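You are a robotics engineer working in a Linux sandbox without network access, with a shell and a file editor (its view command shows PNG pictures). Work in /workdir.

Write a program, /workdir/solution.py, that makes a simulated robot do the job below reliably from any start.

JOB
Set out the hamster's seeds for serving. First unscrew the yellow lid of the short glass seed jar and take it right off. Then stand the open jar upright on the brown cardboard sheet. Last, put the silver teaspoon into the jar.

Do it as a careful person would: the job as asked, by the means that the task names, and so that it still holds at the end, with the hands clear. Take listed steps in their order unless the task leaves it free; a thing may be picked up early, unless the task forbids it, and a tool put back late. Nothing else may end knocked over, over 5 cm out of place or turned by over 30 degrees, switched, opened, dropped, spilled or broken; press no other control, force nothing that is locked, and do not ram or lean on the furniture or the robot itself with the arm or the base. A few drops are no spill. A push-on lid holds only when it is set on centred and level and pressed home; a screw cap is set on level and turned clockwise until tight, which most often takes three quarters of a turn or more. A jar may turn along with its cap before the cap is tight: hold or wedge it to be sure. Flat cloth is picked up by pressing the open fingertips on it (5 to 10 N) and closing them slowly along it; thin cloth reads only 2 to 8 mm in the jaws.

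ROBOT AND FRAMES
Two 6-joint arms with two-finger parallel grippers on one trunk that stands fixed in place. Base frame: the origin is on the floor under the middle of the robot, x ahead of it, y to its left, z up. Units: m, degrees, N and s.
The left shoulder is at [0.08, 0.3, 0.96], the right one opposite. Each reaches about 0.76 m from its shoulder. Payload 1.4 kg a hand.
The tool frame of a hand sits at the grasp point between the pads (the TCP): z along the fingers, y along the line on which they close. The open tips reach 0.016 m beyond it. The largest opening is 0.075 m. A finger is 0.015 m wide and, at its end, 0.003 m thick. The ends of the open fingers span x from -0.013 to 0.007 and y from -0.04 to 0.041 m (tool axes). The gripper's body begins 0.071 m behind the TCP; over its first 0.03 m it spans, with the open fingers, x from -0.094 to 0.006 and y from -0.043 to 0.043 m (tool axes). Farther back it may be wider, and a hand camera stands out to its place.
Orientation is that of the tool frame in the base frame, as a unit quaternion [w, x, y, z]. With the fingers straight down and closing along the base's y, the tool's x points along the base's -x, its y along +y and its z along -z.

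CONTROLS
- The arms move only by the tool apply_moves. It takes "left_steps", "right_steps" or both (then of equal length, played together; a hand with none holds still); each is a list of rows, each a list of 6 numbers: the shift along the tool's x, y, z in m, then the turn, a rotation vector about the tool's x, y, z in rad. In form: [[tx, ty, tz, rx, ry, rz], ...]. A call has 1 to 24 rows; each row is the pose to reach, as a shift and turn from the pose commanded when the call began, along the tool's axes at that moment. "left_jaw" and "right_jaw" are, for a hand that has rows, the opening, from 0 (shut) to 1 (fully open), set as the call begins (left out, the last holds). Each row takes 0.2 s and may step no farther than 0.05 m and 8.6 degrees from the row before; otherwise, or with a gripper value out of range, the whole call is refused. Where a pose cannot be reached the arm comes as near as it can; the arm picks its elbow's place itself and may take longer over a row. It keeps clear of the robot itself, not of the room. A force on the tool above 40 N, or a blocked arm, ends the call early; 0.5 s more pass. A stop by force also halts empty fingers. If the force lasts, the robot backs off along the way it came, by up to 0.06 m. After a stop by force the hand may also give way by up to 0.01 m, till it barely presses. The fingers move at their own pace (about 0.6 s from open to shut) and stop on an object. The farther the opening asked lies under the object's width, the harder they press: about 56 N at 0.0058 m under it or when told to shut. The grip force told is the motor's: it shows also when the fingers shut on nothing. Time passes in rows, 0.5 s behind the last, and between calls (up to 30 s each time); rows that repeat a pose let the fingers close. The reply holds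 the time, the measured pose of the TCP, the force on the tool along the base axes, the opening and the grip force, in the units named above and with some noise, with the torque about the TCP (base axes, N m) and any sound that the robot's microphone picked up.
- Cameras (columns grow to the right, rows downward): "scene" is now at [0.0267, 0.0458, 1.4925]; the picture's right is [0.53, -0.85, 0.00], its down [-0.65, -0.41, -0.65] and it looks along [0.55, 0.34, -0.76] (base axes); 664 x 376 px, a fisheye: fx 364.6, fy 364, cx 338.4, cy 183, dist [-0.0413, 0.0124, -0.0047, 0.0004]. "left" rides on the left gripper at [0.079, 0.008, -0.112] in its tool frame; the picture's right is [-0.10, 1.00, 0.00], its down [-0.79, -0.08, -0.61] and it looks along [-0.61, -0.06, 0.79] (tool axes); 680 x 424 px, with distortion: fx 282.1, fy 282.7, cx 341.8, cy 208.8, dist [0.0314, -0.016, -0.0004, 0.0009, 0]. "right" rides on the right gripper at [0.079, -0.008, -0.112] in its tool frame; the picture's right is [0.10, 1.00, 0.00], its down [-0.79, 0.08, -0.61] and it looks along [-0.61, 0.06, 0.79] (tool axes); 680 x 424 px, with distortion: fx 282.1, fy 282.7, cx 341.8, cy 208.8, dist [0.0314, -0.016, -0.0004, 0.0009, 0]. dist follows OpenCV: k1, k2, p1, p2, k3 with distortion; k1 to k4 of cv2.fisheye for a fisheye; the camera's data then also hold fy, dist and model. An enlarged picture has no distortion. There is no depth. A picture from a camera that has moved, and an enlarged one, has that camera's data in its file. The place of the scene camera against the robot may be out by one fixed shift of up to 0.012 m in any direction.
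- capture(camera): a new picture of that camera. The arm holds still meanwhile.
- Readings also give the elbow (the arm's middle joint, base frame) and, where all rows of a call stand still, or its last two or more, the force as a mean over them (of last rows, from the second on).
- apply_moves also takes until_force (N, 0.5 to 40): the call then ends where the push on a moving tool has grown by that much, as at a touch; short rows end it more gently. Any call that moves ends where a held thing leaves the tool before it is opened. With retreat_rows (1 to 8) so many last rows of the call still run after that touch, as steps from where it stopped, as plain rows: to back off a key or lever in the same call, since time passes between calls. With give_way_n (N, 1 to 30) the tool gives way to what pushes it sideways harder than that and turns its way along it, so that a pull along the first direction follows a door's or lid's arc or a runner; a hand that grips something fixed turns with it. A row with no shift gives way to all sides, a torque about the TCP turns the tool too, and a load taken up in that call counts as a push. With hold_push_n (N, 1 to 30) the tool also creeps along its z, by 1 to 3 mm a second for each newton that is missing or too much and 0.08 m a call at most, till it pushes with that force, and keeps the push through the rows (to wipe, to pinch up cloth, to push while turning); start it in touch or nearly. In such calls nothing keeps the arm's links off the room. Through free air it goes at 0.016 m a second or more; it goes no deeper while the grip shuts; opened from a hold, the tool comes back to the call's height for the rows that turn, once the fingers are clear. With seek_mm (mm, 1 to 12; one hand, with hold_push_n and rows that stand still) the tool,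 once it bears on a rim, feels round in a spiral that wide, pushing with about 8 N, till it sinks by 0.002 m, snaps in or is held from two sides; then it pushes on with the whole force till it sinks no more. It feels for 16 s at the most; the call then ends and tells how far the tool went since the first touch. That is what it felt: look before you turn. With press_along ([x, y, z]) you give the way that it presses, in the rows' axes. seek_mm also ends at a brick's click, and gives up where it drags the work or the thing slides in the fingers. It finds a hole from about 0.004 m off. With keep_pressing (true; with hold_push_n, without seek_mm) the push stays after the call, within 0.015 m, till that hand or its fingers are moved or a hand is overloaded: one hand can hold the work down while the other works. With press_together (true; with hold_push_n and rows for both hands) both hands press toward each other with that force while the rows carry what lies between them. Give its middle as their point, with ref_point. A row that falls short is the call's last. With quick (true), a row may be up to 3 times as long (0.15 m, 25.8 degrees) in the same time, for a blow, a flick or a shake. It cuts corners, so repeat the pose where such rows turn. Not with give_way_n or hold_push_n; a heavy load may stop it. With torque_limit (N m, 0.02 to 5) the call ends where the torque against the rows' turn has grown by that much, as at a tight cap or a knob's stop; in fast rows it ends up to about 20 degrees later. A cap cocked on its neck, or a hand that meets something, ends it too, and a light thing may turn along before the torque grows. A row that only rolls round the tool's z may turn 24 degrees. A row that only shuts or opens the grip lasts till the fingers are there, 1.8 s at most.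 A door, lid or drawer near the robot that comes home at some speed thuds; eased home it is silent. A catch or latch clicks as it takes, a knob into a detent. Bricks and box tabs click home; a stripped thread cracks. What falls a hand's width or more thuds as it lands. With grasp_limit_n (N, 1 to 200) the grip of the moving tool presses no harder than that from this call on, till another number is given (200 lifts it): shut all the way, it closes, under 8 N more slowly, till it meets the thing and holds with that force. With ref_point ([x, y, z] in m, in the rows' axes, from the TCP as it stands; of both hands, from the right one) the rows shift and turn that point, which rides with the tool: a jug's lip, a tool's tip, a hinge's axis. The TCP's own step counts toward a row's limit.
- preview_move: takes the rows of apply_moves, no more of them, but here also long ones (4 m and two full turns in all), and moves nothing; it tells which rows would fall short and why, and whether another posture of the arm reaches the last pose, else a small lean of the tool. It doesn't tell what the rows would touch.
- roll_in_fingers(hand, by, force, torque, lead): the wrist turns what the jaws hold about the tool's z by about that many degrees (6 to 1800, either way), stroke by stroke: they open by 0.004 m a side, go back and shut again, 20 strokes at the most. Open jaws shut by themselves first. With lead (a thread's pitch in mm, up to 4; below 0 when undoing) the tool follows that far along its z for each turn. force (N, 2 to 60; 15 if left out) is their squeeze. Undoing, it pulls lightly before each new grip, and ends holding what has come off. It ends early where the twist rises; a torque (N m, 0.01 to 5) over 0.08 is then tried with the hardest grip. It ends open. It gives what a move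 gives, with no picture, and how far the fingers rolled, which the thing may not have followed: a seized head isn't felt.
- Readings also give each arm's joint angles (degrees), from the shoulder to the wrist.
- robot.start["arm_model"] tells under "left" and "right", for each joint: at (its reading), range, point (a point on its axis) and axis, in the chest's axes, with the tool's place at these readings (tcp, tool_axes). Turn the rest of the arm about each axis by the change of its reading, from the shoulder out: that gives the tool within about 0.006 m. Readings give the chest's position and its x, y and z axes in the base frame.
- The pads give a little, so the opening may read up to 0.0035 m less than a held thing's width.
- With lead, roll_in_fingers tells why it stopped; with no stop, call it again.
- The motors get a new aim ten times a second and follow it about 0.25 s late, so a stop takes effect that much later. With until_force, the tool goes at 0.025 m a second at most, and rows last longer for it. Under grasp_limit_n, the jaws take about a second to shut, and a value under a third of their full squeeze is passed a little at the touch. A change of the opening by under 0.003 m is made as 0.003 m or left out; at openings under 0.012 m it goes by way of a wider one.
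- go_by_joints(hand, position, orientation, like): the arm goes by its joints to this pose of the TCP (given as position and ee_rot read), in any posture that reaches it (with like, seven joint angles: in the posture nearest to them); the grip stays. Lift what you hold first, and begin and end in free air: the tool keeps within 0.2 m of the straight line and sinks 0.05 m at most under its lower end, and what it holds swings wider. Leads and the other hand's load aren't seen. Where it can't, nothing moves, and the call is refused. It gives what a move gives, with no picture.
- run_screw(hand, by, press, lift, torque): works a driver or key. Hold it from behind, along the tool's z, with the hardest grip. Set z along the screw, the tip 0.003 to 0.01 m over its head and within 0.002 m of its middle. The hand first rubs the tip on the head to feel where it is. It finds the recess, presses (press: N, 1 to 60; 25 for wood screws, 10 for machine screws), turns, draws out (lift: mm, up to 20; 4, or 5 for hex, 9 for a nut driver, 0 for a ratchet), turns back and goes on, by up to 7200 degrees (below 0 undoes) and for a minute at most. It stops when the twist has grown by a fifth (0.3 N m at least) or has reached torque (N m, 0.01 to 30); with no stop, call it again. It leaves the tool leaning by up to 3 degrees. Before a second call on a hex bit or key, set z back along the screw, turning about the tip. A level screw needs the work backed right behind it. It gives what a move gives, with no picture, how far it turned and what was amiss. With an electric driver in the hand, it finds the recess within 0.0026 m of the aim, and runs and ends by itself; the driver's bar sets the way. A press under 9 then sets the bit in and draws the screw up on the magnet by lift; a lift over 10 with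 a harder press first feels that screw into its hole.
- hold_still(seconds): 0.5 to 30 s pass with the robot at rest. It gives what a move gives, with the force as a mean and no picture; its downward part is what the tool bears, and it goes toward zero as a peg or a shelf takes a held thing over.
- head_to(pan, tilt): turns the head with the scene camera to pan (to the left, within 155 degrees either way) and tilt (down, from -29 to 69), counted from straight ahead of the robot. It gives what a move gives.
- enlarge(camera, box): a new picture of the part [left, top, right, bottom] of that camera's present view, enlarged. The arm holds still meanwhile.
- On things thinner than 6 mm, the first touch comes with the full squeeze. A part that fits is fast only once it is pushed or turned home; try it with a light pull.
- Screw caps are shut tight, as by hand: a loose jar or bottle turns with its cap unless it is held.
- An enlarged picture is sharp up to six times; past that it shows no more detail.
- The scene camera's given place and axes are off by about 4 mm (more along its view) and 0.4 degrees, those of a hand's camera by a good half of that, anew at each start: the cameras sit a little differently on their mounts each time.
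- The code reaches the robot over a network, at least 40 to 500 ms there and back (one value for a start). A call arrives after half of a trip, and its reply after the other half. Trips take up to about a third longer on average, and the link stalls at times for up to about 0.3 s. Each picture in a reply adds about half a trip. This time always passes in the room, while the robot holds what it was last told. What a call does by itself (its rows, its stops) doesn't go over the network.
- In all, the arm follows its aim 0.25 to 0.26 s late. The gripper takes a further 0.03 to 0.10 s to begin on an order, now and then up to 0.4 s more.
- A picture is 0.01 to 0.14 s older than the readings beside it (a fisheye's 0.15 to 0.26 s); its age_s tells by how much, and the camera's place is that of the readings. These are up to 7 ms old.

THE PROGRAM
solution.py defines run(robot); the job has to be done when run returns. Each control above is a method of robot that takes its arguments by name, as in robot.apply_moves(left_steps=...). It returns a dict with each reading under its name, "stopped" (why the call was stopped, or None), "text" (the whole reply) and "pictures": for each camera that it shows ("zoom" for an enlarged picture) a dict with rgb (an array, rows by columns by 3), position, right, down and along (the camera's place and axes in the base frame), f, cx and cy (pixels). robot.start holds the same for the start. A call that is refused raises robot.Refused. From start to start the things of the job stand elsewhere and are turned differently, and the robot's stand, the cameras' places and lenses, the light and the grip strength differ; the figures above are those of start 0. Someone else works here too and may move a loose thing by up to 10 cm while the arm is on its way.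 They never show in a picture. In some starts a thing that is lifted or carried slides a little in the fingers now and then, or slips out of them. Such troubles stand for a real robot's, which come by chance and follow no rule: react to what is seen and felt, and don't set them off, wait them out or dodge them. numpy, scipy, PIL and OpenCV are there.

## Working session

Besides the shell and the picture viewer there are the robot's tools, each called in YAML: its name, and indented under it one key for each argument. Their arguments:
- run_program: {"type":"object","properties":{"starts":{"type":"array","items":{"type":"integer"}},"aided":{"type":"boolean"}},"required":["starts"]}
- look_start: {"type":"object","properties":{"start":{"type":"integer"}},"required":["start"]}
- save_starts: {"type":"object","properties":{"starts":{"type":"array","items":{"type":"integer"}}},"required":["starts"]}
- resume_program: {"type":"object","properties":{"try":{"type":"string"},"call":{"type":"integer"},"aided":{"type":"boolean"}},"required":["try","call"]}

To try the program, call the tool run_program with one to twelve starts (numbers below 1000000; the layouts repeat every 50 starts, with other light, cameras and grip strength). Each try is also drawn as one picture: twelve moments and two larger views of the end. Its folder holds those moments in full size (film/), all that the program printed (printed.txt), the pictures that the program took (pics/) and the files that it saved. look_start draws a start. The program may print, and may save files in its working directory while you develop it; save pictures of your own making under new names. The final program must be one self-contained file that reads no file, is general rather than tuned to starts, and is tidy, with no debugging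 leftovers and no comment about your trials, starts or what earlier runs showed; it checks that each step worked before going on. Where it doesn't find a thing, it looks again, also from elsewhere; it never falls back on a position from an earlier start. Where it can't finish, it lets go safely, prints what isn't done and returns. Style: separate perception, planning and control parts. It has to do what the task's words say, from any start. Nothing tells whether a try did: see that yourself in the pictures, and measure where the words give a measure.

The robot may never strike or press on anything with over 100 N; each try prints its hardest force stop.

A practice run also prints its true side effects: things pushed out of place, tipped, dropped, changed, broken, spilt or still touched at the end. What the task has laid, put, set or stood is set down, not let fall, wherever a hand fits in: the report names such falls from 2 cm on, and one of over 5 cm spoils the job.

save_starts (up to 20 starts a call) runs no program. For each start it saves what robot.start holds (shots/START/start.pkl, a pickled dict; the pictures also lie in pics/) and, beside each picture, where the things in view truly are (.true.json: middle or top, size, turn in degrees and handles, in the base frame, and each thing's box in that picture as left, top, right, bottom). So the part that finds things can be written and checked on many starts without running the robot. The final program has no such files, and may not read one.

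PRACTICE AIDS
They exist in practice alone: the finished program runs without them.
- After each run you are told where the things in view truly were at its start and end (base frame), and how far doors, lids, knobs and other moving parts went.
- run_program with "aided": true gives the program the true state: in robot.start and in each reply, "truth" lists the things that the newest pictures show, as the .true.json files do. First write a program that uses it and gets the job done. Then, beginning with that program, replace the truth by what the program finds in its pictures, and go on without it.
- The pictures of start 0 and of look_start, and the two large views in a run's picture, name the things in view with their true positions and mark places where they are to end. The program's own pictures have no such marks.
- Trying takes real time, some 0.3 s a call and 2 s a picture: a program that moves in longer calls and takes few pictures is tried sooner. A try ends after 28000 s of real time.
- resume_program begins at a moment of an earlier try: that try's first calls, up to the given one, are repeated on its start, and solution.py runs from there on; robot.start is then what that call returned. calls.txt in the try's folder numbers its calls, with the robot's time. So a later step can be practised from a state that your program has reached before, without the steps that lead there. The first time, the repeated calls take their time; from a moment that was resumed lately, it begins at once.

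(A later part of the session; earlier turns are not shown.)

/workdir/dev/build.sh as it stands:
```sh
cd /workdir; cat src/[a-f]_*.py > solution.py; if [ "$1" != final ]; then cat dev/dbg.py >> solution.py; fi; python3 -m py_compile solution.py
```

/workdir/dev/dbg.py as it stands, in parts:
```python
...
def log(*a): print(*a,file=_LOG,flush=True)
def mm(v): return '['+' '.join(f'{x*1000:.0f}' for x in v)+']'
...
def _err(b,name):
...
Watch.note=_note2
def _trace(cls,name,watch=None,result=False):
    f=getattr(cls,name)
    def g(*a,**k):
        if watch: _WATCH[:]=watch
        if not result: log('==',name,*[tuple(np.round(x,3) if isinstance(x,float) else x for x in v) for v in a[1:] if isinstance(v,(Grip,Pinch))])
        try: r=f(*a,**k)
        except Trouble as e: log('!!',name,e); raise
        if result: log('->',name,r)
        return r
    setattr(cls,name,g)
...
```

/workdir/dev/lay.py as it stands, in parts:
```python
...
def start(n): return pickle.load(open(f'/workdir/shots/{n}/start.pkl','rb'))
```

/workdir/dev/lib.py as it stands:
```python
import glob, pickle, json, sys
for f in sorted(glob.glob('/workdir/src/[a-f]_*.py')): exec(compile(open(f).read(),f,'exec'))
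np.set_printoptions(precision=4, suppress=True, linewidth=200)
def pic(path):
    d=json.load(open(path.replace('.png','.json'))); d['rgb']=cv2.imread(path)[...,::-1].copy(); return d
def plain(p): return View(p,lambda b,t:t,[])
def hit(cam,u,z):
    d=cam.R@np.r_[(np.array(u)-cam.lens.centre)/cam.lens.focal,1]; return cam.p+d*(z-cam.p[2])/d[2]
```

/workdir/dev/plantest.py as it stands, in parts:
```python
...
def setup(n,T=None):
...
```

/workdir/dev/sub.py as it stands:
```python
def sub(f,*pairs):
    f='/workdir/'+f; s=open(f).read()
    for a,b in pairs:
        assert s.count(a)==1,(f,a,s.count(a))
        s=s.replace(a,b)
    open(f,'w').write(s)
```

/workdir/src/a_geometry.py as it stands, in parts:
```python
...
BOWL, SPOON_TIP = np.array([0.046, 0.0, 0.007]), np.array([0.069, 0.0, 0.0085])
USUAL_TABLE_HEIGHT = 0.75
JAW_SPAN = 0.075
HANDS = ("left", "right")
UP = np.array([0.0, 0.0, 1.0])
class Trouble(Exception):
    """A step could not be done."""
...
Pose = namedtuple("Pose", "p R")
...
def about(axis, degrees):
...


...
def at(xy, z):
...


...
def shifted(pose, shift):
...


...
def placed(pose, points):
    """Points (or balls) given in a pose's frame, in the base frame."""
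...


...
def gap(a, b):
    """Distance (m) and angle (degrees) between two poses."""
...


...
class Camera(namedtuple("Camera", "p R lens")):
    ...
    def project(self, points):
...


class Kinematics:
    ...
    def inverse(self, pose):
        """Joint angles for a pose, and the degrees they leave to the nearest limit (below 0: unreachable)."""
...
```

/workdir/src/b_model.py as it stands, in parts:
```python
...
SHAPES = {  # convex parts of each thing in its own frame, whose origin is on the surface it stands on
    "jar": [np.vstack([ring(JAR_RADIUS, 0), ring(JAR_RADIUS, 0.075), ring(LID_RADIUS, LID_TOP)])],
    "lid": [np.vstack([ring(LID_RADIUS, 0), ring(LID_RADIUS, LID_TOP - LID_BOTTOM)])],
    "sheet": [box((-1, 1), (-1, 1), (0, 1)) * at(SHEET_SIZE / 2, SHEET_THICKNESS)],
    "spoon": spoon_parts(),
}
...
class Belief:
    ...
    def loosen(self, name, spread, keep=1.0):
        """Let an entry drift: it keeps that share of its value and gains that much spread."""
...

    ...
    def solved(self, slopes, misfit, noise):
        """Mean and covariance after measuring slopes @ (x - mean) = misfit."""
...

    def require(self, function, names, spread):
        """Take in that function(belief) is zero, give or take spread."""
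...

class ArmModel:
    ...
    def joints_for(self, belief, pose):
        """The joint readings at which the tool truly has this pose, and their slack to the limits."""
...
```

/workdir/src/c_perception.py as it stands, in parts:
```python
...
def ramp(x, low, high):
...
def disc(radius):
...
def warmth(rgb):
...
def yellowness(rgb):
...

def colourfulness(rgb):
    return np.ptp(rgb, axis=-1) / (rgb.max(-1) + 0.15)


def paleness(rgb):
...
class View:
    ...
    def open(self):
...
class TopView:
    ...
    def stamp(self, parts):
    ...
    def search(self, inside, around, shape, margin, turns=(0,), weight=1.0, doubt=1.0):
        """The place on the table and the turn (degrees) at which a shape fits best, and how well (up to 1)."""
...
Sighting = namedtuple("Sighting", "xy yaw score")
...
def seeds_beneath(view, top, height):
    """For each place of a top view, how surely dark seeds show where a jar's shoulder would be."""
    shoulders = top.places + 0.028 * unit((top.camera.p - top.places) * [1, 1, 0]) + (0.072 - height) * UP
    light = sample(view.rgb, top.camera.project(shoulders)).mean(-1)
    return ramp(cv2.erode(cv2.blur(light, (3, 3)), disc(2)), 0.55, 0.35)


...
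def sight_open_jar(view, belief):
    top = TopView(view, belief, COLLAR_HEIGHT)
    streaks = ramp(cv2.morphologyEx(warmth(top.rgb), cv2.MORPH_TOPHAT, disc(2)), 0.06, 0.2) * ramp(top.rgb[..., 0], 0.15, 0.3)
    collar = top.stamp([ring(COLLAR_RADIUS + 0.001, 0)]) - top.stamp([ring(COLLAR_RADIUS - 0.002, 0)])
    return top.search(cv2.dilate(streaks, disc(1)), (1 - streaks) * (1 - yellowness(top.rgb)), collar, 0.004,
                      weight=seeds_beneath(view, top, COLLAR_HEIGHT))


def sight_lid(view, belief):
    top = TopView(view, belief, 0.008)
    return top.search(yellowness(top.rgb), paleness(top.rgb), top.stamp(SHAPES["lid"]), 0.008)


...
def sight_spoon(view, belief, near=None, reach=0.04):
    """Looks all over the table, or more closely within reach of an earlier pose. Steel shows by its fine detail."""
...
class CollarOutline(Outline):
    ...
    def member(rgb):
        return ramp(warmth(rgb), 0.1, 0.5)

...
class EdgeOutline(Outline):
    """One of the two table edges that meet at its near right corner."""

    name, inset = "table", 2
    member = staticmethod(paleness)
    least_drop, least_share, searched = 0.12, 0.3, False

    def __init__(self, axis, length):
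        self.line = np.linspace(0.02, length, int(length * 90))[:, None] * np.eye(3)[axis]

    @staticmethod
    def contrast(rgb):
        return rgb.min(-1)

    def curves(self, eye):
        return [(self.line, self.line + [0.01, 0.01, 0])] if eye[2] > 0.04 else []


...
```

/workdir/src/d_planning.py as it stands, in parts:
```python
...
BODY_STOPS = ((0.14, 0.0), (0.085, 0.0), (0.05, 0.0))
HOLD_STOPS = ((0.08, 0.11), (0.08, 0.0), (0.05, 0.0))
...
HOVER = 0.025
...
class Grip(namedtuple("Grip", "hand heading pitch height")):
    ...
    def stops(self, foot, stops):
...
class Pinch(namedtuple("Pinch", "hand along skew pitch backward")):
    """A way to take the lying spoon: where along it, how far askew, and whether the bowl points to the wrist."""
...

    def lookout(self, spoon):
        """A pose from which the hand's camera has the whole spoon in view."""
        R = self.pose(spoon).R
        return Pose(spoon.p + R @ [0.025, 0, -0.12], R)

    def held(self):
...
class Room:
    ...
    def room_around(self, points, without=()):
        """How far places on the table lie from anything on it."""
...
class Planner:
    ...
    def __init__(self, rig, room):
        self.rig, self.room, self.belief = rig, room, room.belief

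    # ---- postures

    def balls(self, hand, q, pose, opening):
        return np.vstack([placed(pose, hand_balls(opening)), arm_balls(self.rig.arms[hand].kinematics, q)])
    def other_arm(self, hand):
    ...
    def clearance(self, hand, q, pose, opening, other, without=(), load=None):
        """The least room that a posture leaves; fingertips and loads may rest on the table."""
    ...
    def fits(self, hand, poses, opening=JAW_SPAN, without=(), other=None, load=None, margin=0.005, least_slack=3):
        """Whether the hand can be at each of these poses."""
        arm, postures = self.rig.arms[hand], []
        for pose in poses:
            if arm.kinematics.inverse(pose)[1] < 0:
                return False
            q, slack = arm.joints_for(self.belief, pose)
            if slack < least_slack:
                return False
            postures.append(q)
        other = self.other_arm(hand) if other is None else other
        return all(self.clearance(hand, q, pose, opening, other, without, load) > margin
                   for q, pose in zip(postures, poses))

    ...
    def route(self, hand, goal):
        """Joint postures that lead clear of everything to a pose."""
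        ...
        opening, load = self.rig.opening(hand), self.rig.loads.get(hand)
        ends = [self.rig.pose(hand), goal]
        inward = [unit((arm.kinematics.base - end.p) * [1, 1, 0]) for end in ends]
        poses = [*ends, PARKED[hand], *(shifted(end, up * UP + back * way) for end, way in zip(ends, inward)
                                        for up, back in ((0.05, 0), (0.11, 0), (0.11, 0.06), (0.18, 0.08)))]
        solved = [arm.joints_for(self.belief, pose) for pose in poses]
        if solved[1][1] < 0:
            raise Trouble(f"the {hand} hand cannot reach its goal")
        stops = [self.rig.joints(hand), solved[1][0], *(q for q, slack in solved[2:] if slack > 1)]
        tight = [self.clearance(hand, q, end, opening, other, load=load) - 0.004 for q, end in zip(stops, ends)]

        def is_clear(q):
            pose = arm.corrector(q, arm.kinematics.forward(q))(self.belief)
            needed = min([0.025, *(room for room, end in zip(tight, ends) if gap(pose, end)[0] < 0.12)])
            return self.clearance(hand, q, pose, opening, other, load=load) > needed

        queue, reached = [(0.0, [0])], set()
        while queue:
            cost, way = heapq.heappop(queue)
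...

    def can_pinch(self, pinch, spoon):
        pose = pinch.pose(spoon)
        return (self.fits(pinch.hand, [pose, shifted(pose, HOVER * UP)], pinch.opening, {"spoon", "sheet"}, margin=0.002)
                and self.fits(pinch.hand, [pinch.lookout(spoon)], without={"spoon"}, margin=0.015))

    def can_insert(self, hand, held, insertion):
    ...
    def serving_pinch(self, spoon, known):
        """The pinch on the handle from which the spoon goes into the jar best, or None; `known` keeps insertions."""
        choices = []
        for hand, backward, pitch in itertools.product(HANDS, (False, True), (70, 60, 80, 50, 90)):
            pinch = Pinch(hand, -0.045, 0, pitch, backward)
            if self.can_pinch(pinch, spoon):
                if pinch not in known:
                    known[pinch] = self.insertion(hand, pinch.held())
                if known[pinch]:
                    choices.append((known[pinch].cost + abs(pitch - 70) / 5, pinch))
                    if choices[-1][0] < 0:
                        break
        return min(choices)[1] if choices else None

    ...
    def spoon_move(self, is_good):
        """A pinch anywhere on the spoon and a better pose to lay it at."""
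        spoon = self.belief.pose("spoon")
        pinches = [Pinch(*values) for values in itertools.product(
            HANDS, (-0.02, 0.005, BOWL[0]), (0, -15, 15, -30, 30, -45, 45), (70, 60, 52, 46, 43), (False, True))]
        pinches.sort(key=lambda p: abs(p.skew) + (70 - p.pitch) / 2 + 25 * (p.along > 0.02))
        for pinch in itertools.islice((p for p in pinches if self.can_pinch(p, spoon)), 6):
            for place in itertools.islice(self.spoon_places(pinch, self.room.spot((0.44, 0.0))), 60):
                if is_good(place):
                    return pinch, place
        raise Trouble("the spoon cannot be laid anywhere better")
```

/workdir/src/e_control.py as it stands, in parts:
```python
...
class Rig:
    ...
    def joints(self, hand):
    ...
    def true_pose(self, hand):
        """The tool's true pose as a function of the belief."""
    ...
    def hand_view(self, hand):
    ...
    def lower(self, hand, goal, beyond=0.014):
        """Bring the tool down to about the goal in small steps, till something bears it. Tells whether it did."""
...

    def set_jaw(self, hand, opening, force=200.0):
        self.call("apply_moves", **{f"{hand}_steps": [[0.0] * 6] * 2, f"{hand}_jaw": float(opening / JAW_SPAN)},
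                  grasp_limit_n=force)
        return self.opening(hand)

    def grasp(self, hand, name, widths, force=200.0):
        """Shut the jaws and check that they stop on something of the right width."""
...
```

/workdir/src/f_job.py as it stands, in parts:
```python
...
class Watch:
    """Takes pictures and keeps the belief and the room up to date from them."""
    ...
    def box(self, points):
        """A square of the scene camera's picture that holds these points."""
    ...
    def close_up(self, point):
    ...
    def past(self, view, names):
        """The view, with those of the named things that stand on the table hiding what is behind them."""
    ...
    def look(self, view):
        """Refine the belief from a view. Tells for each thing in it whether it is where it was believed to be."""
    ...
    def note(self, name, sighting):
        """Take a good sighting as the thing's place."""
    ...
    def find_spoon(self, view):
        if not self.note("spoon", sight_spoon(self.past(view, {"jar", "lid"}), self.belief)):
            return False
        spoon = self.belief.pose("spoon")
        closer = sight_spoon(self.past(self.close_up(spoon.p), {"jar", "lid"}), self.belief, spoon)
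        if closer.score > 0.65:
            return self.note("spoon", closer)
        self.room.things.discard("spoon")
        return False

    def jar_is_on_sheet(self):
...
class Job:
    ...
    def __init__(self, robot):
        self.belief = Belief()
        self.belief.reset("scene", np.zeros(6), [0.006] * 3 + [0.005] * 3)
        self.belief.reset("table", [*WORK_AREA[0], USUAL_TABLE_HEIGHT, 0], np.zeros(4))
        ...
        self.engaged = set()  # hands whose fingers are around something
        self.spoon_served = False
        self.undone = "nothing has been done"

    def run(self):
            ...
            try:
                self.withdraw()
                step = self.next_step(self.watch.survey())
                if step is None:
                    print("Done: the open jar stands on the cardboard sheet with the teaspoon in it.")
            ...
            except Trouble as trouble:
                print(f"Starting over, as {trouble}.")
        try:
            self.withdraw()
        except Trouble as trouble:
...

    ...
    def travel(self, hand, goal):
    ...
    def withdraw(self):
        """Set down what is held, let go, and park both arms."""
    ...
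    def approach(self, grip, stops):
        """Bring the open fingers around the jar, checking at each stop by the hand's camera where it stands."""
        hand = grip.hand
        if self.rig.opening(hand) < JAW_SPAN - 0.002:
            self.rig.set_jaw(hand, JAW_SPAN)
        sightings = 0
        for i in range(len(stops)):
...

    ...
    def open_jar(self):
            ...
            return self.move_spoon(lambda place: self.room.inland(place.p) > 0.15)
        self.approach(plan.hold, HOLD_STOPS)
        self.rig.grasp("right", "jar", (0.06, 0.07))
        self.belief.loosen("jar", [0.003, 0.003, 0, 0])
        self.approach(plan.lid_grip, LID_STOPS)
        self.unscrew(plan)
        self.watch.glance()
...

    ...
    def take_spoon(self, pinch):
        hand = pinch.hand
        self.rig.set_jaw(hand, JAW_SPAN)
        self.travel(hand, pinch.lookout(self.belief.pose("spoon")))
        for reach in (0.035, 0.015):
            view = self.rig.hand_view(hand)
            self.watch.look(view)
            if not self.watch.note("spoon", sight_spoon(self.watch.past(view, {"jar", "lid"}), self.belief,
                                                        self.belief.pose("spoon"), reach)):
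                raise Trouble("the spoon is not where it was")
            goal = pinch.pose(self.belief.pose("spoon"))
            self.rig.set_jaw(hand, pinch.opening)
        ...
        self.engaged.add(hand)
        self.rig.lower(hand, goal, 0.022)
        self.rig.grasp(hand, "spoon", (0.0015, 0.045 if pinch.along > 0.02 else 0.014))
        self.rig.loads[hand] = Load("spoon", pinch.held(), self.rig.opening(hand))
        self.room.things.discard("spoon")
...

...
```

```bash
cd /workdir && sed -n 222,278p runs/014_start9/log.txt | cut -c1-150; sed -n 150,210p src/a_geometry.py
```

```text
 #169 269s L=2 L_jaw=0.53 gl=200.0 p[510 54 784] d[-3 11 -10] h45 F[-7 2 0] T0.05 w40.0 spoon[483 20 757]y-137t0  
 #170 270s L=2 p[514 62 779] d[-3 11 -10] h43 F[-3 1 1] T0.06 w40.0 spoon[483 20 757]y-137t0  
 #171 271s L=2 p[512 61 777] d[-3 11 -10] h43 F[0 -1 -3] T0.03 w40.0 spoon[483 20 757]y-137t0  
 #172 272s L=3 p[520 58 788] d[-3 11 -10] h43 F[1 0 -3] T0.03 w40.0 spoon[483 20 757]y-137t0  
 #173 273s L=2 p[519 57 791] d[-3 11 -10] h43 F[2 0 -2] T-0.02 w40.0 spoon[483 20 757]y-137t0  
 #174 274s L=3 p[516 61 786] d[-3 11 -10] h43 F[-1 1 -1] T-0.02 w40.0 spoon[483 20 757]y-137t0  
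 #175 276s L=5 p[517 59 772] d[-3 11 -10] h43 F[-1 0 0] T0.06 w40.0 spoon[483 20 757]y-137t0  
 #176 277s L=4 p[518 60 767] d[-3 11 -10] h43 F[-4 1 2] T0.0 w40.0 spoon[483 20 757]y-137t0  
 #177 278s L=3 p[516 60 759] d[-4 11 -10] h43 F[9 -4 2] T-0.06 w40.0 spoon[483 20 757]y-137t0  
 #178 280s L=3 p[515 60 759] d[-4 11 -10] h43 F[6 -3 2] T-0.05 w40.0 spoon[483 20 757]y-137t0  
 #179 281s L=3 p[515 60 759] d[-4 11 -10] h43 F[-6 2 3] T0.04 w40.0 spoon[483 20 757]y-137t0  
-> lower True
 #180 282s L=2 L_jaw=0.0 gl=200.0 p[515 60 758] d[-4 11 -10] h43 F[-1 1 3] T0.05 w7.8 spoon[483 21 757]y-137t0  
!! take_spoon the left hand cannot reach its goal
!! serve_spoon the left hand cannot reach its goal
== withdraw
== lay_down
 #181 284s L=6 p[474 36 770] d[-3 10 -10] h53 F[8 -4 -2] T-0.04 w7.8 spoon[450 -7 767]y-127t0  
 #182 285s L=3 p[478 34 765] d[-3 10 -10] h52 F[1 -1 1] T-0.01 w7.8 spoon[454 -10 763]y-127t1  
 #183 286s L=3 p[477 34 762] d[-3 10 -10] h52 F[-1 0 2] T0.06 w7.8 spoon[453 -10 760]y-127t1  
 #184 287s L=3 p[477 34 759] d[-3 10 -10] h52 F[4 -2 4] T0.0 w7.8 spoon[453 -10 757]y-127t1  
 #185 289s L=3 p[477 34 759] d[-3 10 -10] h52 F[-6 3 2] T0.0 w7.8 spoon[453 -10 757]y-127t1  
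 #186 290s L=3 p[476 33 759] d[-3 10 -10] h52 F[-6 4 5] T-0.02 w7.8 spoon[453 -10 757]y-127t1  
-> lower True
== release
 #187 291s L=2 L_jaw=0.53 gl=200.0 p[487 26 760] d[-3 10 -11] h53 F[1 1 4] T-0.01 w39.8 spoon[453 -10 757]y-127t0  
 #188 293s L=6 p[471 35 793] d[-3 10 -10] h53 F[-3 3 -2] T-0.01 w39.8 spoon[453 -10 757]y-127t0  
note spoon [450 -1] y-128 score 1.00 err[-3 9] y-127
 #189 298s L=24 p[271 419 952] d[-6 6 -3] h-0 F[4 0 2] T0.03 w39.8 spoon[453 -10 757]y-127t0  
== survey
note jar [468 174] y0 score 0.84 err[-1 5] y162
note sheet [465 177] y66 score 0.54 err[-2 6] y64
look#191 scene s0.5 sheet0.89 jar0.73 table1.00 table1.00 jar[467 175] err[-2 6] 
look#192 scene s1.5 sheet0.88 jar0.57 table1.00 jar[467 174] err[-2 5] 
note lid [590 136] y0 score 0.96 err[-1 6] y95
note spoon [450 -4] y235 score 0.91 err[-3 6] y-127
note spoon [451 -4] y-127 score 0.98 err[-2 6] y-127
== serve_spoon
== take_spoon ('left', np.float64(-0.045), 0, 70, False)
 #195 302s L=2 L_jaw=1.0 gl=200.0 p[271 419 952] d[-6 6 -3] h-0 F[3 1 1] T0.03 w75.0 spoon[453 -10 757]y-127t0  
!! take_spoon there is no clear way for the left hand
!! serve_spoon there is no clear way for the left hand
== withdraw
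== survey
note jar [468 174] y0 score 0.84 err[-1 5] y162
note sheet [465 177] y66 score 0.54 err[-2 6] y64
look#197 scene s0.5 sheet0.89 jar0.75 table1.00 table1.00 jar[467 175] err[-2 6] 
look#198 scene s1.6 sheet0.88 jar0.57 table1.00 jar[467 174] err[-2 5] 
note lid [590 136] y0 score 0.96 err[-1 6] y95
note spoon [450 -4] y235 score 0.91 err[-3 6] y-127
note spoon [451 -4] y-127 score 0.98 err[-2 6] y-127
== serve_spoon
== take_spoon ('left', np.float64(-0.045), 0, 70, False)
 #201 306s L=2 L_jaw=1.0 gl=200.0 p[271 419 952] d[-6 6 -3] h0 F[2 1 1] T0.02 w75.0 spoon[453 -10 757]y-127t0  
!! take_spoon there is no clear way for the left hand
!! serve_spoon there is no clear way for the left hand
== withdraw


class Kinematics:
    """One arm: base yaw, three pitch joints, wrist yaw and wrist roll (angles in degrees)."""

    MASSES = np.array([1.3, 1.0, 0.45, 0.4, 0.6])
    FINGERS_DOWN = np.array([0.0, 0.0, 90.0, 90.0, 90.0, 0.0])

    def __init__(self, model, chest):
        axes = np.array(model["axis"])
        self.real = np.linalg.norm(axes, axis=1) > 0.5
        self.limits = np.array(model["range"])[self.real]
        self.zero = np.array(model["at"])[self.real]
        self.points, self.axes = np.array(model["point"])[self.real] + chest, unit(axes[self.real])
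        self.tool = Pose(np.array(model["tcp"]) + chest,
                         Rotation.from_matrix(np.array(model["tool_axes"]).T).as_matrix())
        self.tool, self.points, self.axes = self.chain(self.FINGERS_DOWN)
        self.zero = self.FINGERS_DOWN
        self.base = self.points[0]

    def chain(self, q):
        """The tool's pose, and each joint's place and axis."""
        R, t, points, axes = np.eye(3), np.zeros(3), [], []
        for point, axis, angle in zip(self.points, self.axes, np.radians(q - self.zero)):
            points.append(R @ point + t)
            axes.append(R @ axis)
            step = turn(axis * angle)
            R, t = R @ step, R @ (point - step @ point) + t
        return Pose(R @ self.tool.p + t, R @ self.tool.R), np.array(points), np.array(axes)

    def forward(self, q):
        return self.chain(q)[0]

    def weight_torques(self, q):
        tool, points, axes = self.chain(q)
        centres = np.array([points[1:3].mean(0), points[2:4].mean(0), points[4], points[5],
                            (points[5] + tool.p) / 2])
        weights = -9.8 * self.MASSES[:, None] * UP
        return np.array([axes[j] @ np.cross(centres - points[j], weights)[max(j - 1, 0):].sum(0)
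                         for j in range(6)])

    def inverse(self, pose):
        """Joint angles for a pose, and the degrees they leave to the nearest limit (below 0: unreachable)."""
        wrist0 = at(self.points[5], self.points[4][2])
        spin = pose.R @ self.tool.R.T
        wrist = pose.p + spin @ (wrist0 - self.tool.p) - self.base
        yaw = heading_of(wrist)
        pitch, swing, roll = Rotation.from_matrix(about("z", -yaw) @ spin).as_euler("YXZ", degrees=True)
        target = (about("z", -yaw) @ wrist + about("y", pitch) @ (self.points[3] - wrist0)
                  + self.base - self.points[1])
        upper, fore = (complex(v[2], v[0]) for v in np.diff(self.points[1:4], axis=0))
        target = complex(target[2], target[0])
        cosine = (abs(target) ** 2 - abs(upper) ** 2 - abs(fore) ** 2) / (2 * abs(upper) * abs(fore))
        bend = np.arccos(np.clip(cosine, -1, 1))
        elbow = bend - np.angle(fore / upper)
        shoulder, elbow = np.degrees([np.angle(target / (upper + fore * np.exp(1j * elbow))), elbow])
        signs = np.sign([self.axes[0, 2], 1, 1, 1, self.axes[4, 0], self.axes[5, 2]])
        change = np.array([yaw, shoulder, elbow, (pitch + 270) % 360 - 270 - shoulder - elbow, swing, roll])
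        q = self.zero + signs * change
        slack = min((q - self.limits[:, 0]).min(), (self.limits[:, 1] - q).min())
        return q, min(slack, np.degrees(bend) - 8, 900 * (1 - cosine) - 1)
```

```bash
cd /workdir && cat dev/plantest.py; cat dev/lay.py; python3 - <<'E'
import pickle
s=pickle.load(open('shots/9/start.pkl','rb')); print(s['arm_model']['left']['range'])
E
```

```text
exec(open('/workdir/dev/lib.py').read()); import time; sys.path.insert(0,'/workdir/dev')
from lay import truth,start
class R_:
    Refused=KeyError
def setup(n,T=None):
    r=R_(); r.start=dict(start(n%30)); j=Job(r); b=j.belief; T=T or truth(n)
    d=np.array(T['water dish']['centre'][:2])
    b.reset('table',[*(d-.33),.75,0],np.zeros(4))
    for k,m in(('jar','seed jar'),('sheet','cardboard offcut'),('spoon','teaspoon')): j.watch.note(k,Sighting(T[m]['centre'][:2],T[m]['yaw'],1))
    xs,ys=np.meshgrid(*(np.arange(a,c,.01) for a,c in WORK_AREA.T)); H=np.zeros(xs.shape)
    H[(xs>d[0]-.035)&(ys>d[1]+.055)]=.25; H[np.hypot(xs-d[0]-.01,ys-d[1])<.045]=.06; H[(abs(xs-d[0]-.015)<.065)&(abs(ys-d[1]+.11)<.04)]=.1
    j.room.map_clutter(H)
    for h in HANDS:
        K=j.rig.arms[h].kinematics; q=K.inverse(PARKED[h])[0]; a=np.zeros(7); a[K.real]=q; P=K.forward(q)
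        r.start[h+'_joint angles']=a; r.start[h+'_position']=P.p; r.start[h+'_ee_rot']=np.roll(Rotation.from_matrix(P.R).as_quat(),1)
    j.rig.scene_place=np.array([.031,.007,1.482])
    return j
def check(n,T=None):
    j=setup(n,T); b=j.belief; p=j.planner; t0=time.time(); foot=b.pose('jar').p; out=f'{n} '
    plan=p.opening(foot) if j.room.inland(foot)>.05 else None
    if not plan or plan.last-plan.first<55:
        sp=p.opening_spot(foot)
        if not sp: print(out,'NO SPOT'); return
        g=p.jar_grip(foot,sp[0]); way,_=p.carry(g,foot,sp[0]); out+=f"fetch {g.hand[0]}{g.pitch} to {np.round(sp[0][:2]-b['table'][:2],3)} z{way[3].p[2]-.805:.3f} "
        foot=sp[0]; j.watch.note('jar',Sighting(foot[:2],0,1)); plan=p.opening(foot)
    out+=f"hold {plan.hold.heading} p{plan.lid_grip.pitch} {plan.first:.0f}..{plan.last:.0f} t{time.time()-t0:.0f} "; t0=time.time()
    j.rig.loads['left']=Load('lid',relative(plan.lid_grip.pose(foot),Pose(foot+LID_BOTTOM*UP,np.eye(3))),.054)
    L=p.lid_place('left'); j.rig.loads.clear(); j.watch.note('lid',Sighting(L.p[:2],0,1)); out+=f"lid{np.round(L.p[:2]-foot[:2],2)} "
    e=p.place_on_sheet(); g=p.jar_grip(foot,e); way,l=p.carry(g,foot,e); out+=f"carry {g.hand[0]}{g.pitch} z{way[3].p[2]-.809:.3f} t{time.time()-t0:.0f} "; t0=time.time()
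    j.watch.note('jar',Sighting(e[:2],0,1)); b.x[b.index['jar'][2]]=.004
    kn={}; pi=p.serving_pinch(b.pose('spoon'),kn)
    if not pi:
        pm,place=p.spoon_move(lambda s:p.serving_pinch(s,kn)); pi=p.serving_pinch(place,kn); out+=f"MOVE {tuple(pm)} {np.round(place.p[:2],2)} "
    print(out+f"{pi.hand[0]}{pi.pitch}{'b' if pi.backward else 'f'} cost{kn[pi].cost:.0f} t{time.time()-t0:.0f}",flush=True)
if __name__=='__main__':
    for n in map(int,sys.argv[1:]):
        try: check(n)
        except Trouble as e: print(n,'TROUBLE',e)
import pickle, json, glob, numpy as np
def truth(n):
    T={}
    for f in sorted(glob.glob(f'/workdir/shots/{n}/pics/*.true.json')):
        d=json.load(open(f))
        for t in (d if isinstance(d,list) else d.get('things',d.get('truth',[]))): T.setdefault(t['name'],t)
    return T
def start(n): return pickle.load(open(f'/workdir/shots/{n}/start.pkl','rb'))
[[-148.0, 173.0], [-88.0, 118.0], [0.0, 0.0], [2.0, 175.0], [-88.0, 88.0], [2.0, 178.0], [-118.0, 118.0]]
```

```bash
cd /workdir && cat > /tmp/sh.py <<'E'
import glob,re,sys,collections,numpy as np
H=collections.defaultdict(list)
for d in sorted(glob.glob('runs/'+sys.argv[1])):
    op=False
    for l in open(d+'/log.txt'):
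        if l.startswith('== lay_down') : op=True
        m=re.match(r'look#\d+ (\w+) s([\d.]+)',l)
        if m:
            c='scene' if m[1]=='scene' else 'hand'
            H[c+' surprise'].append(float(m[2])/10)
            for k,v in re.findall(r'(jar|sheet|table)(\d\.\d\d)',l): H[f"{c} {k}{'open' if op and k=='jar' else ''}"].append(float(v))
for k,v in sorted(H.items()): print(f'{k:15}',np.histogram(np.clip(v,0,.999),np.arange(0,1.01,.1))[0])
E
python3 /tmp/sh.py '01[134]*'
```

```text
hand jar        [ 0  0  0  0  1 15 33 34 33  8]
hand jaropen    [ 1  1  0  2  5  9 12 13 17 20]
hand sheet      [ 8  1  0  0  2  2  5  6 11 59]
hand surprise   [ 52 127  49  16   6   4   0   1   0   0]
hand table      [ 14   0   0   2   0  11  27  47  29 131]
scene jar       [ 0  0  0  0  0  0  0  0  9 46]
scene jaropen   [ 0  0  1  5  8 43 36 33 11  4]
scene sheet     [  1   1   1   2   3   2   5   4  68 116]
scene surprise  [177  83   5   0   0   0   1   0   0   0]
scene table     [  0   0   3   6   6   6  17  11  30 360]
```

```bash
cd /workdir && cat > /tmp/e.py <<'E'
exec(open('dev/sub.py').read())
sub('src/c_perception.py',
('''def colourfulness(rgb):''','''def streakiness(rgb, radius):
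    """Warm lines that are less than about twice so many pixels wide."""
    return ramp(cv2.morphologyEx(warmth(rgb), cv2.MORPH_TOPHAT, disc(radius)), 0.06, 0.2)


def colourfulness(rgb):'''),
('disc(2)), 0.55, 0.35)','disc(2)), 0.33, 0.18)'),
('ramp(cv2.morphologyEx(warmth(top.rgb), cv2.MORPH_TOPHAT, disc(2)), 0.06, 0.2) * ramp','streakiness(top.rgb, 2) * ramp'),
('top.search(yellowness(top.rgb), paleness(top.rgb), top.stamp(SHAPES["lid"]), 0.008)','top.search(ramp(warmth(top.rgb), 0.15, 0.3) * ramp(top.rgb[..., 0], 0.55, 0.7), paleness(top.rgb),\n                      top.stamp(SHAPES["lid"]), 0.008)'),
('        return ramp(warmth(rgb), 0.1, 0.5)','        return cv2.dilate(streakiness(rgb, 6), disc(1))'),
('least_drop, least_share, searched = 0.12, 0.3, False','least_drop, searched = 0.12, False'),
)
sub('src/d_planning.py',
('''    def lookout(self, spoon):
        """A pose from which the hand's camera has the whole spoon in view."""
        R = self.pose(spoon).R
        return Pose(spoon.p + R @ [0.025, 0, -0.12], R)
''','''    def lookouts(self, spoon):
        """Poses from which the hand's camera has the whole spoon in view, the steepest first."""
        axes = [self._replace(pitch=pitch).pose(spoon).R for pitch in np.linspace(max(self.pitch, 80), self.pitch, 4)]
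        return [Pose(spoon.p + R @ [0.025, 0, -0.12], R) for R in axes]
'''),
('''        self.rig, self.room, self.belief = rig, room, room.belief

    # ---- postures
''','''        self.rig, self.room, self.belief = rig, room, room.belief
        self.failed = []  # hands and poses of grips that came to nothing, and are not to be tried again

    # ---- postures
'''),
('''            if arm.kinematics.inverse(pose)[1] < 0:
                return False
            q, slack''','''            if arm.kinematics.inverse(pose)[1] < 0 or any(
                    hand == who and np.less(gap(pose, where), (0.008, 3)).all() for who, where in self.failed):
                return False
            q, slack'''),
('''    def can_pinch(self, pinch, spoon):
        pose = pinch.pose(spoon)
        return (self.fits(pinch.hand, [pose, shifted(pose, HOVER * UP)], pinch.opening, {"spoon", "sheet"}, margin=0.002)
                and self.fits(pinch.hand, [pinch.lookout(spoon)], without={"spoon"}, margin=0.015))
''','''    def lookout(self, pinch, spoon):
        """A pose to look at the spoon from before this pinch, or None if the pinch can't be made."""
        poses = [shifted(pinch.pose(spoon), up * UP) for up in (0, 2 * HOVER)]
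        if not self.fits(pinch.hand, poses, pinch.opening, {"spoon", "sheet"}, margin=0.002, least_slack=6):
            return None
        return next((pose for pose in pinch.lookouts(spoon)
                     if self.fits(pinch.hand, [pose], without={"spoon"}, margin=0.015)), None)
'''),
('if self.can_pinch(pinch, spoon):','if self.lookout(pinch, spoon):'),
('if self.can_pinch(p, spoon)), 6)','if self.lookout(p, spoon)), 6)'),
)
E
python3 /tmp/e.py; cat > /tmp/r.py <<'E'
exec(open('dev/plantest.py').read().split("if __name__")[0])
j=setup(9); b=j.belief; p=j.planner
j.watch.note('jar',Sighting((.468,.169),0,1)); j.watch.note('lid',Sighting((.59,.13),0,1)); j.watch.note('spoon',Sighting((.453,-.01),-127,1))
pi=Pinch('left',-.045,0,70,False); s=b.pose('spoon')
for L in pi.lookouts(s):
    q,sl=j.rig.arms['left'].joints_for(b,L); print(L.p,q.round(),sl,p.clearance('left',q,L,.075,p.other_arm('left')))
    try: print(len(p.route('left',L)))
    except Trouble as e: print(e)
print(p.serving_pinch(s,{}))
E
python3 /tmp/r.py
```

```text
[0.4804 0.0263 0.8638] [ 35.  59.  39.  81.  80. -92.] 6.994429174764576 0.07869012302073279
28
[0.4843 0.0315 0.861 ] [ 33.  60.  38.  82.  77. -94.] 6.2161848850761885 0.07166127572181108
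28
[0.4881 0.0366 0.8578] [ 31.  61.  36.  83.  73. -96.] 5.019618346961522 0.06480997768550632
there is no clear way for the left hand
[0.4918 0.0415 0.8542] [ 29.  63.  34.  85.  70. -98.] 3.3232056643525425 0.05750575039011985
there is no clear way for the left hand
Pinch(hand='left', along=-0.045, skew=0, pitch=70, backward=False)
```

```bash
cd /workdir && cat > /tmp/e.py <<'E'
exec(open('dev/sub.py').read())
sub('src/d_planning.py',
('''        stops = [self.rig.joints(hand), solved[1][0], *(q for q, slack in solved[2:] if slack > 1)]
''','''        stops = [self.rig.joints(hand), solved[1][0], *(q for q, slack in solved[2:] if slack > 1)]
        stops += [q - [0, raised, 0, 0, 0, 0] for q in stops[:2] for raised in (12, 25)]
'''),
('without={"spoon"}, margin=0.015)), None)','without={"spoon"}, margin=0.015, least_slack=6)), None)'),
)
sub('src/f_job.py',
('''        closer = sight_spoon(self.past(self.close_up(spoon.p), {"jar", "lid"}), self.belief, spoon)
        if closer.score > 0.65:
            return self.note("spoon", closer)
        self.room.things.discard("spoon")
        return False
''','''        if self.measure_spoon(self.close_up(spoon.p), 0.04, 0.65) < 0.65:
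            self.room.things.discard("spoon")
        return "spoon" in self.room.things

    def measure_spoon(self, view, reach, least):
        """Look for the spoon near its believed place, and refine the belief if it matches that well. Returns the match."""
        spoon = self.belief.pose("spoon")
        sighting = sight_spoon(self.past(view, {"jar", "lid"}), self.belief, spoon, reach)
        if sighting.score >= least:
            seen = Pose(at(sighting.xy, spoon.p[2]), about("z", sighting.yaw))
            rays = placed(seen, SPOON_ENDS) - view.camera(self.belief).p
            in_camera = rays @ view.camera(self.belief).R

            def misfit(belief):
                camera = view.camera(belief)
                aims = in_camera @ camera.R.T
                ends = placed(belief.pose("spoon"), SPOON_ENDS)
                return ((camera.p + aims * (ends[:, 2:] - camera.p[2]) / aims[:, 2:] - ends) @ seen.R)[:, :2].ravel()
            slant = np.linalg.norm(rays[1]) / -rays[1, 2]
            self.belief.require(misfit, ["spoon", "table", *view.names], [0.02, 0.002, 0.0015 * slant ** 2, 0.002])
        return sighting.score
'''),
('''        if not self.note("spoon", sight_spoon(self.past(view, {"jar", "lid"}), self.belief)):
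            return False
        spoon = self.belief.pose("spoon")
        if self.measure_spoon(self.close_up(spoon.p), 0.04, 0.65) < 0.65:
''','''        if not self.note("spoon", sight_spoon(self.past(view, {"jar", "lid"}), self.belief)):
            return False
        if self.measure_spoon(self.close_up(self.belief.pose("spoon").p), 0.04, 0.65) < 0.65:
'''),
('''        self.spoon_served = False
''','''        self.attempt = None  # the hand and pose of the grip that is being tried
        self.spoon_served = False
'''),
('''            try:
                self.withdraw()
                step =''','''            try:
                self.attempt = None
                self.withdraw()
                step ='''),
('''                print(f"Starting over, as {trouble}.")
''','''                print(f"Starting over, as {trouble}.")
                self.planner.failed = [*self.planner.failed, self.attempt] if self.attempt else []
'''),
('''        hand = grip.hand
        self.approach(grip, BODY_STOPS)
''','''        hand = grip.hand
        self.attempt = hand, grip.pose(self.belief.pose("jar").p)
        self.approach(grip, BODY_STOPS)
'''),
('''        self.approach(plan.hold, HOLD_STOPS)
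        self.rig.grasp("right", "jar", (0.06, 0.07))
        self.belief.loosen("jar", [0.003, 0.003, 0, 0])
''','''        self.approach(plan.hold, HOLD_STOPS)
        self.rig.grasp("right", "jar", (0.06, 0.07))
        self.belief.loosen("jar", [0.007, 0.007, 0, 0])
        self.watch.look(self.watch.close_up(foot + 0.06 * UP))
'''),
('''        hand = pinch.hand
        self.rig.set_jaw(hand, JAW_SPAN)
        self.travel(hand, pinch.lookout(self.belief.pose("spoon")))
        for reach in (0.035, 0.015):
            view = self.rig.hand_view(hand)
            self.watch.look(view)
            if not self.watch.note("spoon", sight_spoon(self.watch.past(view, {"jar", "lid"}), self.belief,
                                                        self.belief.pose("spoon"), reach)):
                raise Trouble("the spoon is not where it was")
            goal''','''        hand, lookout = pinch.hand, self.planner.lookout(pinch, self.belief.pose("spoon"))
        self.attempt = hand, pinch.pose(self.belief.pose("spoon"))
        self.rig.set_jaw(hand, JAW_SPAN)
        self.travel(hand, lookout)
        for reach in (0.025, 0.015):
            if self.watch.measure_spoon(self.rig.hand_view(hand), reach, 0.6) < 0.35:
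                raise Trouble("the spoon is not where it was")
            goal'''),
('''        self.rig.lower(hand, goal, 0.022)
        self.rig.grasp(hand, "spoon", (0.0015, 0.045 if pinch.along > 0.02 else 0.014))
''','''        touched = self.rig.lower(hand, goal, 0.022)
        self.rig.grasp(hand, "spoon", (0.0015, 0.045 if pinch.along > 0.02 else 0.014))
        if touched and self.room.room_around(goal.p, {"spoon"}) > pinch.opening / 2:
            self.rig.take_touch(hand)
'''),
)
sub('src/a_geometry.py',
('''USUAL_TABLE_HEIGHT = 0.75''','''SPOON_ENDS = np.array([(-0.045, 0.0, 0.007), BOWL])
USUAL_TABLE_HEIGHT = 0.75'''))
sub('src/e_control.py',
('''    def set_jaw(self''','''    def take_touch(self, hand):
        """Take in that the fingertips rest on the table."""
        tool, tips = self.true_pose(hand), box((-0.011, 0.006), (0,), (0.016,))
        self.belief.require(lambda b: placed(tool(b), tips)[:, 2:].min(0) - b["table"][2],
                            ["table", *self.arms[hand].names], 0.002)

    def set_jaw(self'''))
sub('dev/dbg.py',
('''def _trace(cls''','''_ms=Watch.measure_spoon
def _ms2(self,view,reach,least):
    P=lambda: {h:self.rig.pose(h).p for h in HANDS}; a=P(); s0=self.belief['spoon'].copy()
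    r=_ms(self,view,reach,least); c=P(); h=view.names[0].split()[0]
    im=np.clip(view.rgb*220,0,255).astype(np.uint8)
    for part in SHAPES['spoon']:
        for u in view.camera(self.belief).project(placed(self.belief.pose('spoon'),part)): cv2.circle(im,tuple(int(round(v)) for v in np.clip(u,-9,2000)),1,(255,0,0),-1)
    cv2.imwrite(f'v{_N[0]:03d}_{h}.jpg',im[...,::-1])
    log(f"spoon#{_N[0]} {h} score {r:.2f}",_err(self.belief,'spoon'),f"y{np.degrees(self.belief['spoon'][3]):.0f} moved{mm(self.belief['spoon'][:2]-s0[:2])}",f"hand{mm(c[h]-a[h])}" if h in a else '')
    return r
Watch.measure_spoon=_ms2
def _trace(cls'''))
E
python3 /tmp/e.py; python3 /tmp/r.py | tail -6; cat dev/sum.py; cat dev/build.sh
```

```text
30
[0.4881 0.0366 0.8578] [ 31.  61.  36.  83.  73. -96.] 5.019618346961522 0.06480997768550632
31
[0.4918 0.0415 0.8542] [ 29.  63.  34.  85.  70. -98.] 3.3232056643525425 0.05750575039011985
31
Pinch(hand='left', along=-0.045, skew=0, pitch=70, backward=False)
import sys,glob,re,os
for d in sorted(glob.glob(f'/workdir/runs/{sys.argv[1]}_*'),key=lambda s:int(s.split('start')[1])):
    L=open(d+'/log.txt').read().split('\n')
    steps=[l.split()[1] for l in L if l.startswith('== ') and l.split()[1] in('move_jar','open_jar','move_spoon','serve_spoon')]
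    print(os.path.basename(d),' '.join(s.replace('_jar','J').replace('_spoon','S') for s in steps),'| strokes',sum('L_jaw=0.93' in l for l in L)+1,
      '|',' '.join(re.sub(r'.*?(aloft|over_jar).*?(0\.\d\d|1\.0).*',r'\1\2',l) for l in L if l.startswith('-> sight_sp') or l.startswith('-> handle')),
      '| spoon',' '.join(l.split('score ')[1][:4] for l in L if l.startswith('note spoon')))
    last=''
    for i,l in enumerate(L):
        if l.startswith('!!'):
            m=' '.join(l.split()[2:])
            if m!=last or not L[i-1].startswith('!!'): print('    line',i+1,l[:140])
            last=m
        elif 'Traceback' in l or 'Error' in l or (l.startswith(' #') and ("['" in l or 'stop' in l)): print('    line',i+1,l[:250])
cd /workdir; cat src/[a-f]_*.py > solution.py; if [ "$1" != final ]; then cat dev/dbg.py >> solution.py; fi; python3 -m py_compile solution.py
```

```bash
cd /workdir && cat > /tmp/e.py <<'E'
exec(open('dev/sub.py').read())
sub('src/d_planning.py',('(0.008, 3)','(0.015, 3)'))
sub('src/f_job.py',('''        self.approach(plan.hold, HOLD_STOPS)
''','''        self.attempt = "right", plan.hold.pose(foot)
        self.approach(plan.hold, HOLD_STOPS)
'''))
sub('dev/sum.py',("if l.startswith('note spoon')","if l.startswith('spoon#')"))
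E
python3 /tmp/e.py; sh dev/build.sh; (for n in 0 1 2 3 4 5 6 7 8 9 10 11 12 13 14 15 16 17 18 19 20 21 22 23 24 25 26 27 28 29; do echo $n; done) | OMP_NUM_THREADS=1 xargs -P $(nproc) -n 2 python3 dev/plantest.py | sort -n | cut -c1-190
```

```text
0 fetch r35 to [0.115 0.065] z0.012 hold 88 p30 -105..-30 t2 lid[0.1  0.04] carry l35 z0.032 t0 MOVE ('left', -0.02, 0, 70, True) [ 0.45 -0.  ] r90b cost-10 t2
1 hold 84 p30 -115..-35 t0 lid[0.13 0.  ] carry l35 z0.032 t0 MOVE ('right', 0.005, 0, 70, True) [ 0.45 -0.  ] l90b cost-1 t2
2 fetch r35 to [0.115 0.065] z0.012 hold 80 p22 -95..-40 t3 lid[-0.05  0.49] carry l35 z0.012 t0 MOVE ('left', -0.02, 0, 70, True) [0.49 0.03] l80b cost8 t3
3 fetch r35 to [0.065 0.09 ] z0.012 hold 84 p30 -115..-35 t2 lid[0.1  0.04] carry l35 z0.032 t0 l90b cost-1 t2
4 hold 88 p30 -105..-30 t0 lid[0.15 0.23] carry l35 z0.012 t0 MOVE ('right', 0.005, 0, 52, True) [ 0.52 -0.07] r70b cost8 t1
5 fetch r35 to [0.115 0.065] z0.012 hold 88 p30 -105..-30 t0 lid[0.13 0.02] carry l35 z0.032 t0 l60f cost-9 t0
6  NO SPOT
7 fetch r35 to [0.065 0.09 ] z0.012 hold 80 p30 -125..-40 t0 lid[ 0.18 -0.01] carry l35 z0.012 t0 l60f cost-10 t0
8 fetch r35 to [0.065 0.065] z0.032 hold 80 p30 -100..-40 t1 lid[0.13 0.09] carry l35 z0.032 t0 l60f cost-4 t0
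9 hold 80 p22 -95..-40 t0 lid[0.06 0.26] carry r35 z0.032 t0 l80b cost8 t1
10 fetch r35 to [0.09  0.065] z0.012 hold 80 p30 -105..-40 t2 lid[0.1  0.04] carry l35 z0.012 t0 r90b cost-10 t1
11 fetch r35 to [0.115 0.065] z0.012 hold 88 p30 -105..-30 t0 lid[0.1  0.04] carry l35 z0.032 t0 l70f cost-1 t0
12 fetch r35 to [0.115 0.065] z0.012 hold 88 p30 -105..-30 t2 lid[0.1  0.04] carry l35 z0.032 t0 l80b cost8 t1
13 fetch r35 to [0.115 0.065] z0.012 hold 72 p22 -100..-50 t2 lid[-0.02  0.47] carry l35 z0.012 t0 l60f cost-10 t0
14 fetch r35 to [0.215 0.065] z0.012 hold 80 p22 -95..-40 t2 lid[-0.15  0.12] carry r35 z0.012 t0 r60f cost0 t1
15 fetch r35 to [0.115 0.065] z0.012 hold 72 p22 -100..-50 t2 lid[0.08 0.19] carry r35 z0.032 t0 r80b cost1 t1
16 hold 84 p22 -90..-35 t0 lid[-0.11  0.01] carry r35 z0.032 t0 l70f cost-1 t0
17 fetch r35 to [0.09  0.065] z0.012 hold 68 p30 -110..-50 t2 lid[0.1  0.04] carry l35 z0.012 t0 l90b cost-1 t2
18 fetch r35 to [0.19  0.065] z0.012 hold 80 p22 -85..-40 t1 lid[0.03 0.39] carry r35 z0.012 t0 MOVE ('right', -0.02, 0, 70, False) [ 0.45 -0.  ] l70f cost-1 t1
19 hold 84 p22 -95..-35 t0 lid[-0.1   0.42] carry l35 z0.012 t0 l70f cost-1 t0
20 fetch r35 to [0.065 0.065] z0.012 hold 88 p30 -105..-30 t1 lid[0.13 0.09] carry l35 z0.012 t0 MOVE ('right', 0.005, -15, 46, True) [ 0.49 -0.  ] l60f cost-1 t1
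21 fetch r35 to [0.065 0.09 ] z0.012 hold 84 p30 -115..-35 t3 lid[ 0.13 -0.01] carry l35 z0.012 t0 l60f cost-4 t0
22 hold 72 p30 -115..-50 t0 lid[0.12 0.02] carry l35 z0.032 t0 l70f cost-1 t0
23 hold 80 p30 -105..-40 t0 lid[0.12 0.04] carry l35 z0.032 t0 r80b cost-1 t2
24 hold 76 p22 -105..-45 t0 lid[0.1  0.05] carry l35 z0.012 t0 l60f cost-10 t0
25 hold 88 p30 -120..-30 t0 lid[0.02 0.36] carry l35 z0.012 t0 MOVE ('right', -0.02, 0, 52, False) [ 0.45 -0.  ] l70f cost-1 t1
26 fetch r35 to [0.115 0.065] z0.012 hold 80 p22 -95..-40 t2 lid[0.1  0.39] carry l35 z0.012 t0 r70b cost8 t1
27 fetch r35 to [0.165 0.065] z0.012 hold 72 p22 -100..-50 t2 lid[-0.1   0.17] carry r35 z0.012 t0 r60f cost3 t1
28 fetch r35 to [0.065 0.065] z0.012 hold 88 p30 -115..-30 t0 lid[0.1  0.04] carry l35 z0.012 t0 MOVE ('left', -0.02, 0, 70, True) [ 0.45 -0.  ] l80b cost8 t3
29 hold 76 p30 -110..-45 t0 lid[0.1  0.05] carry l35 z0.012 t0 r90b cost-10 t3
```

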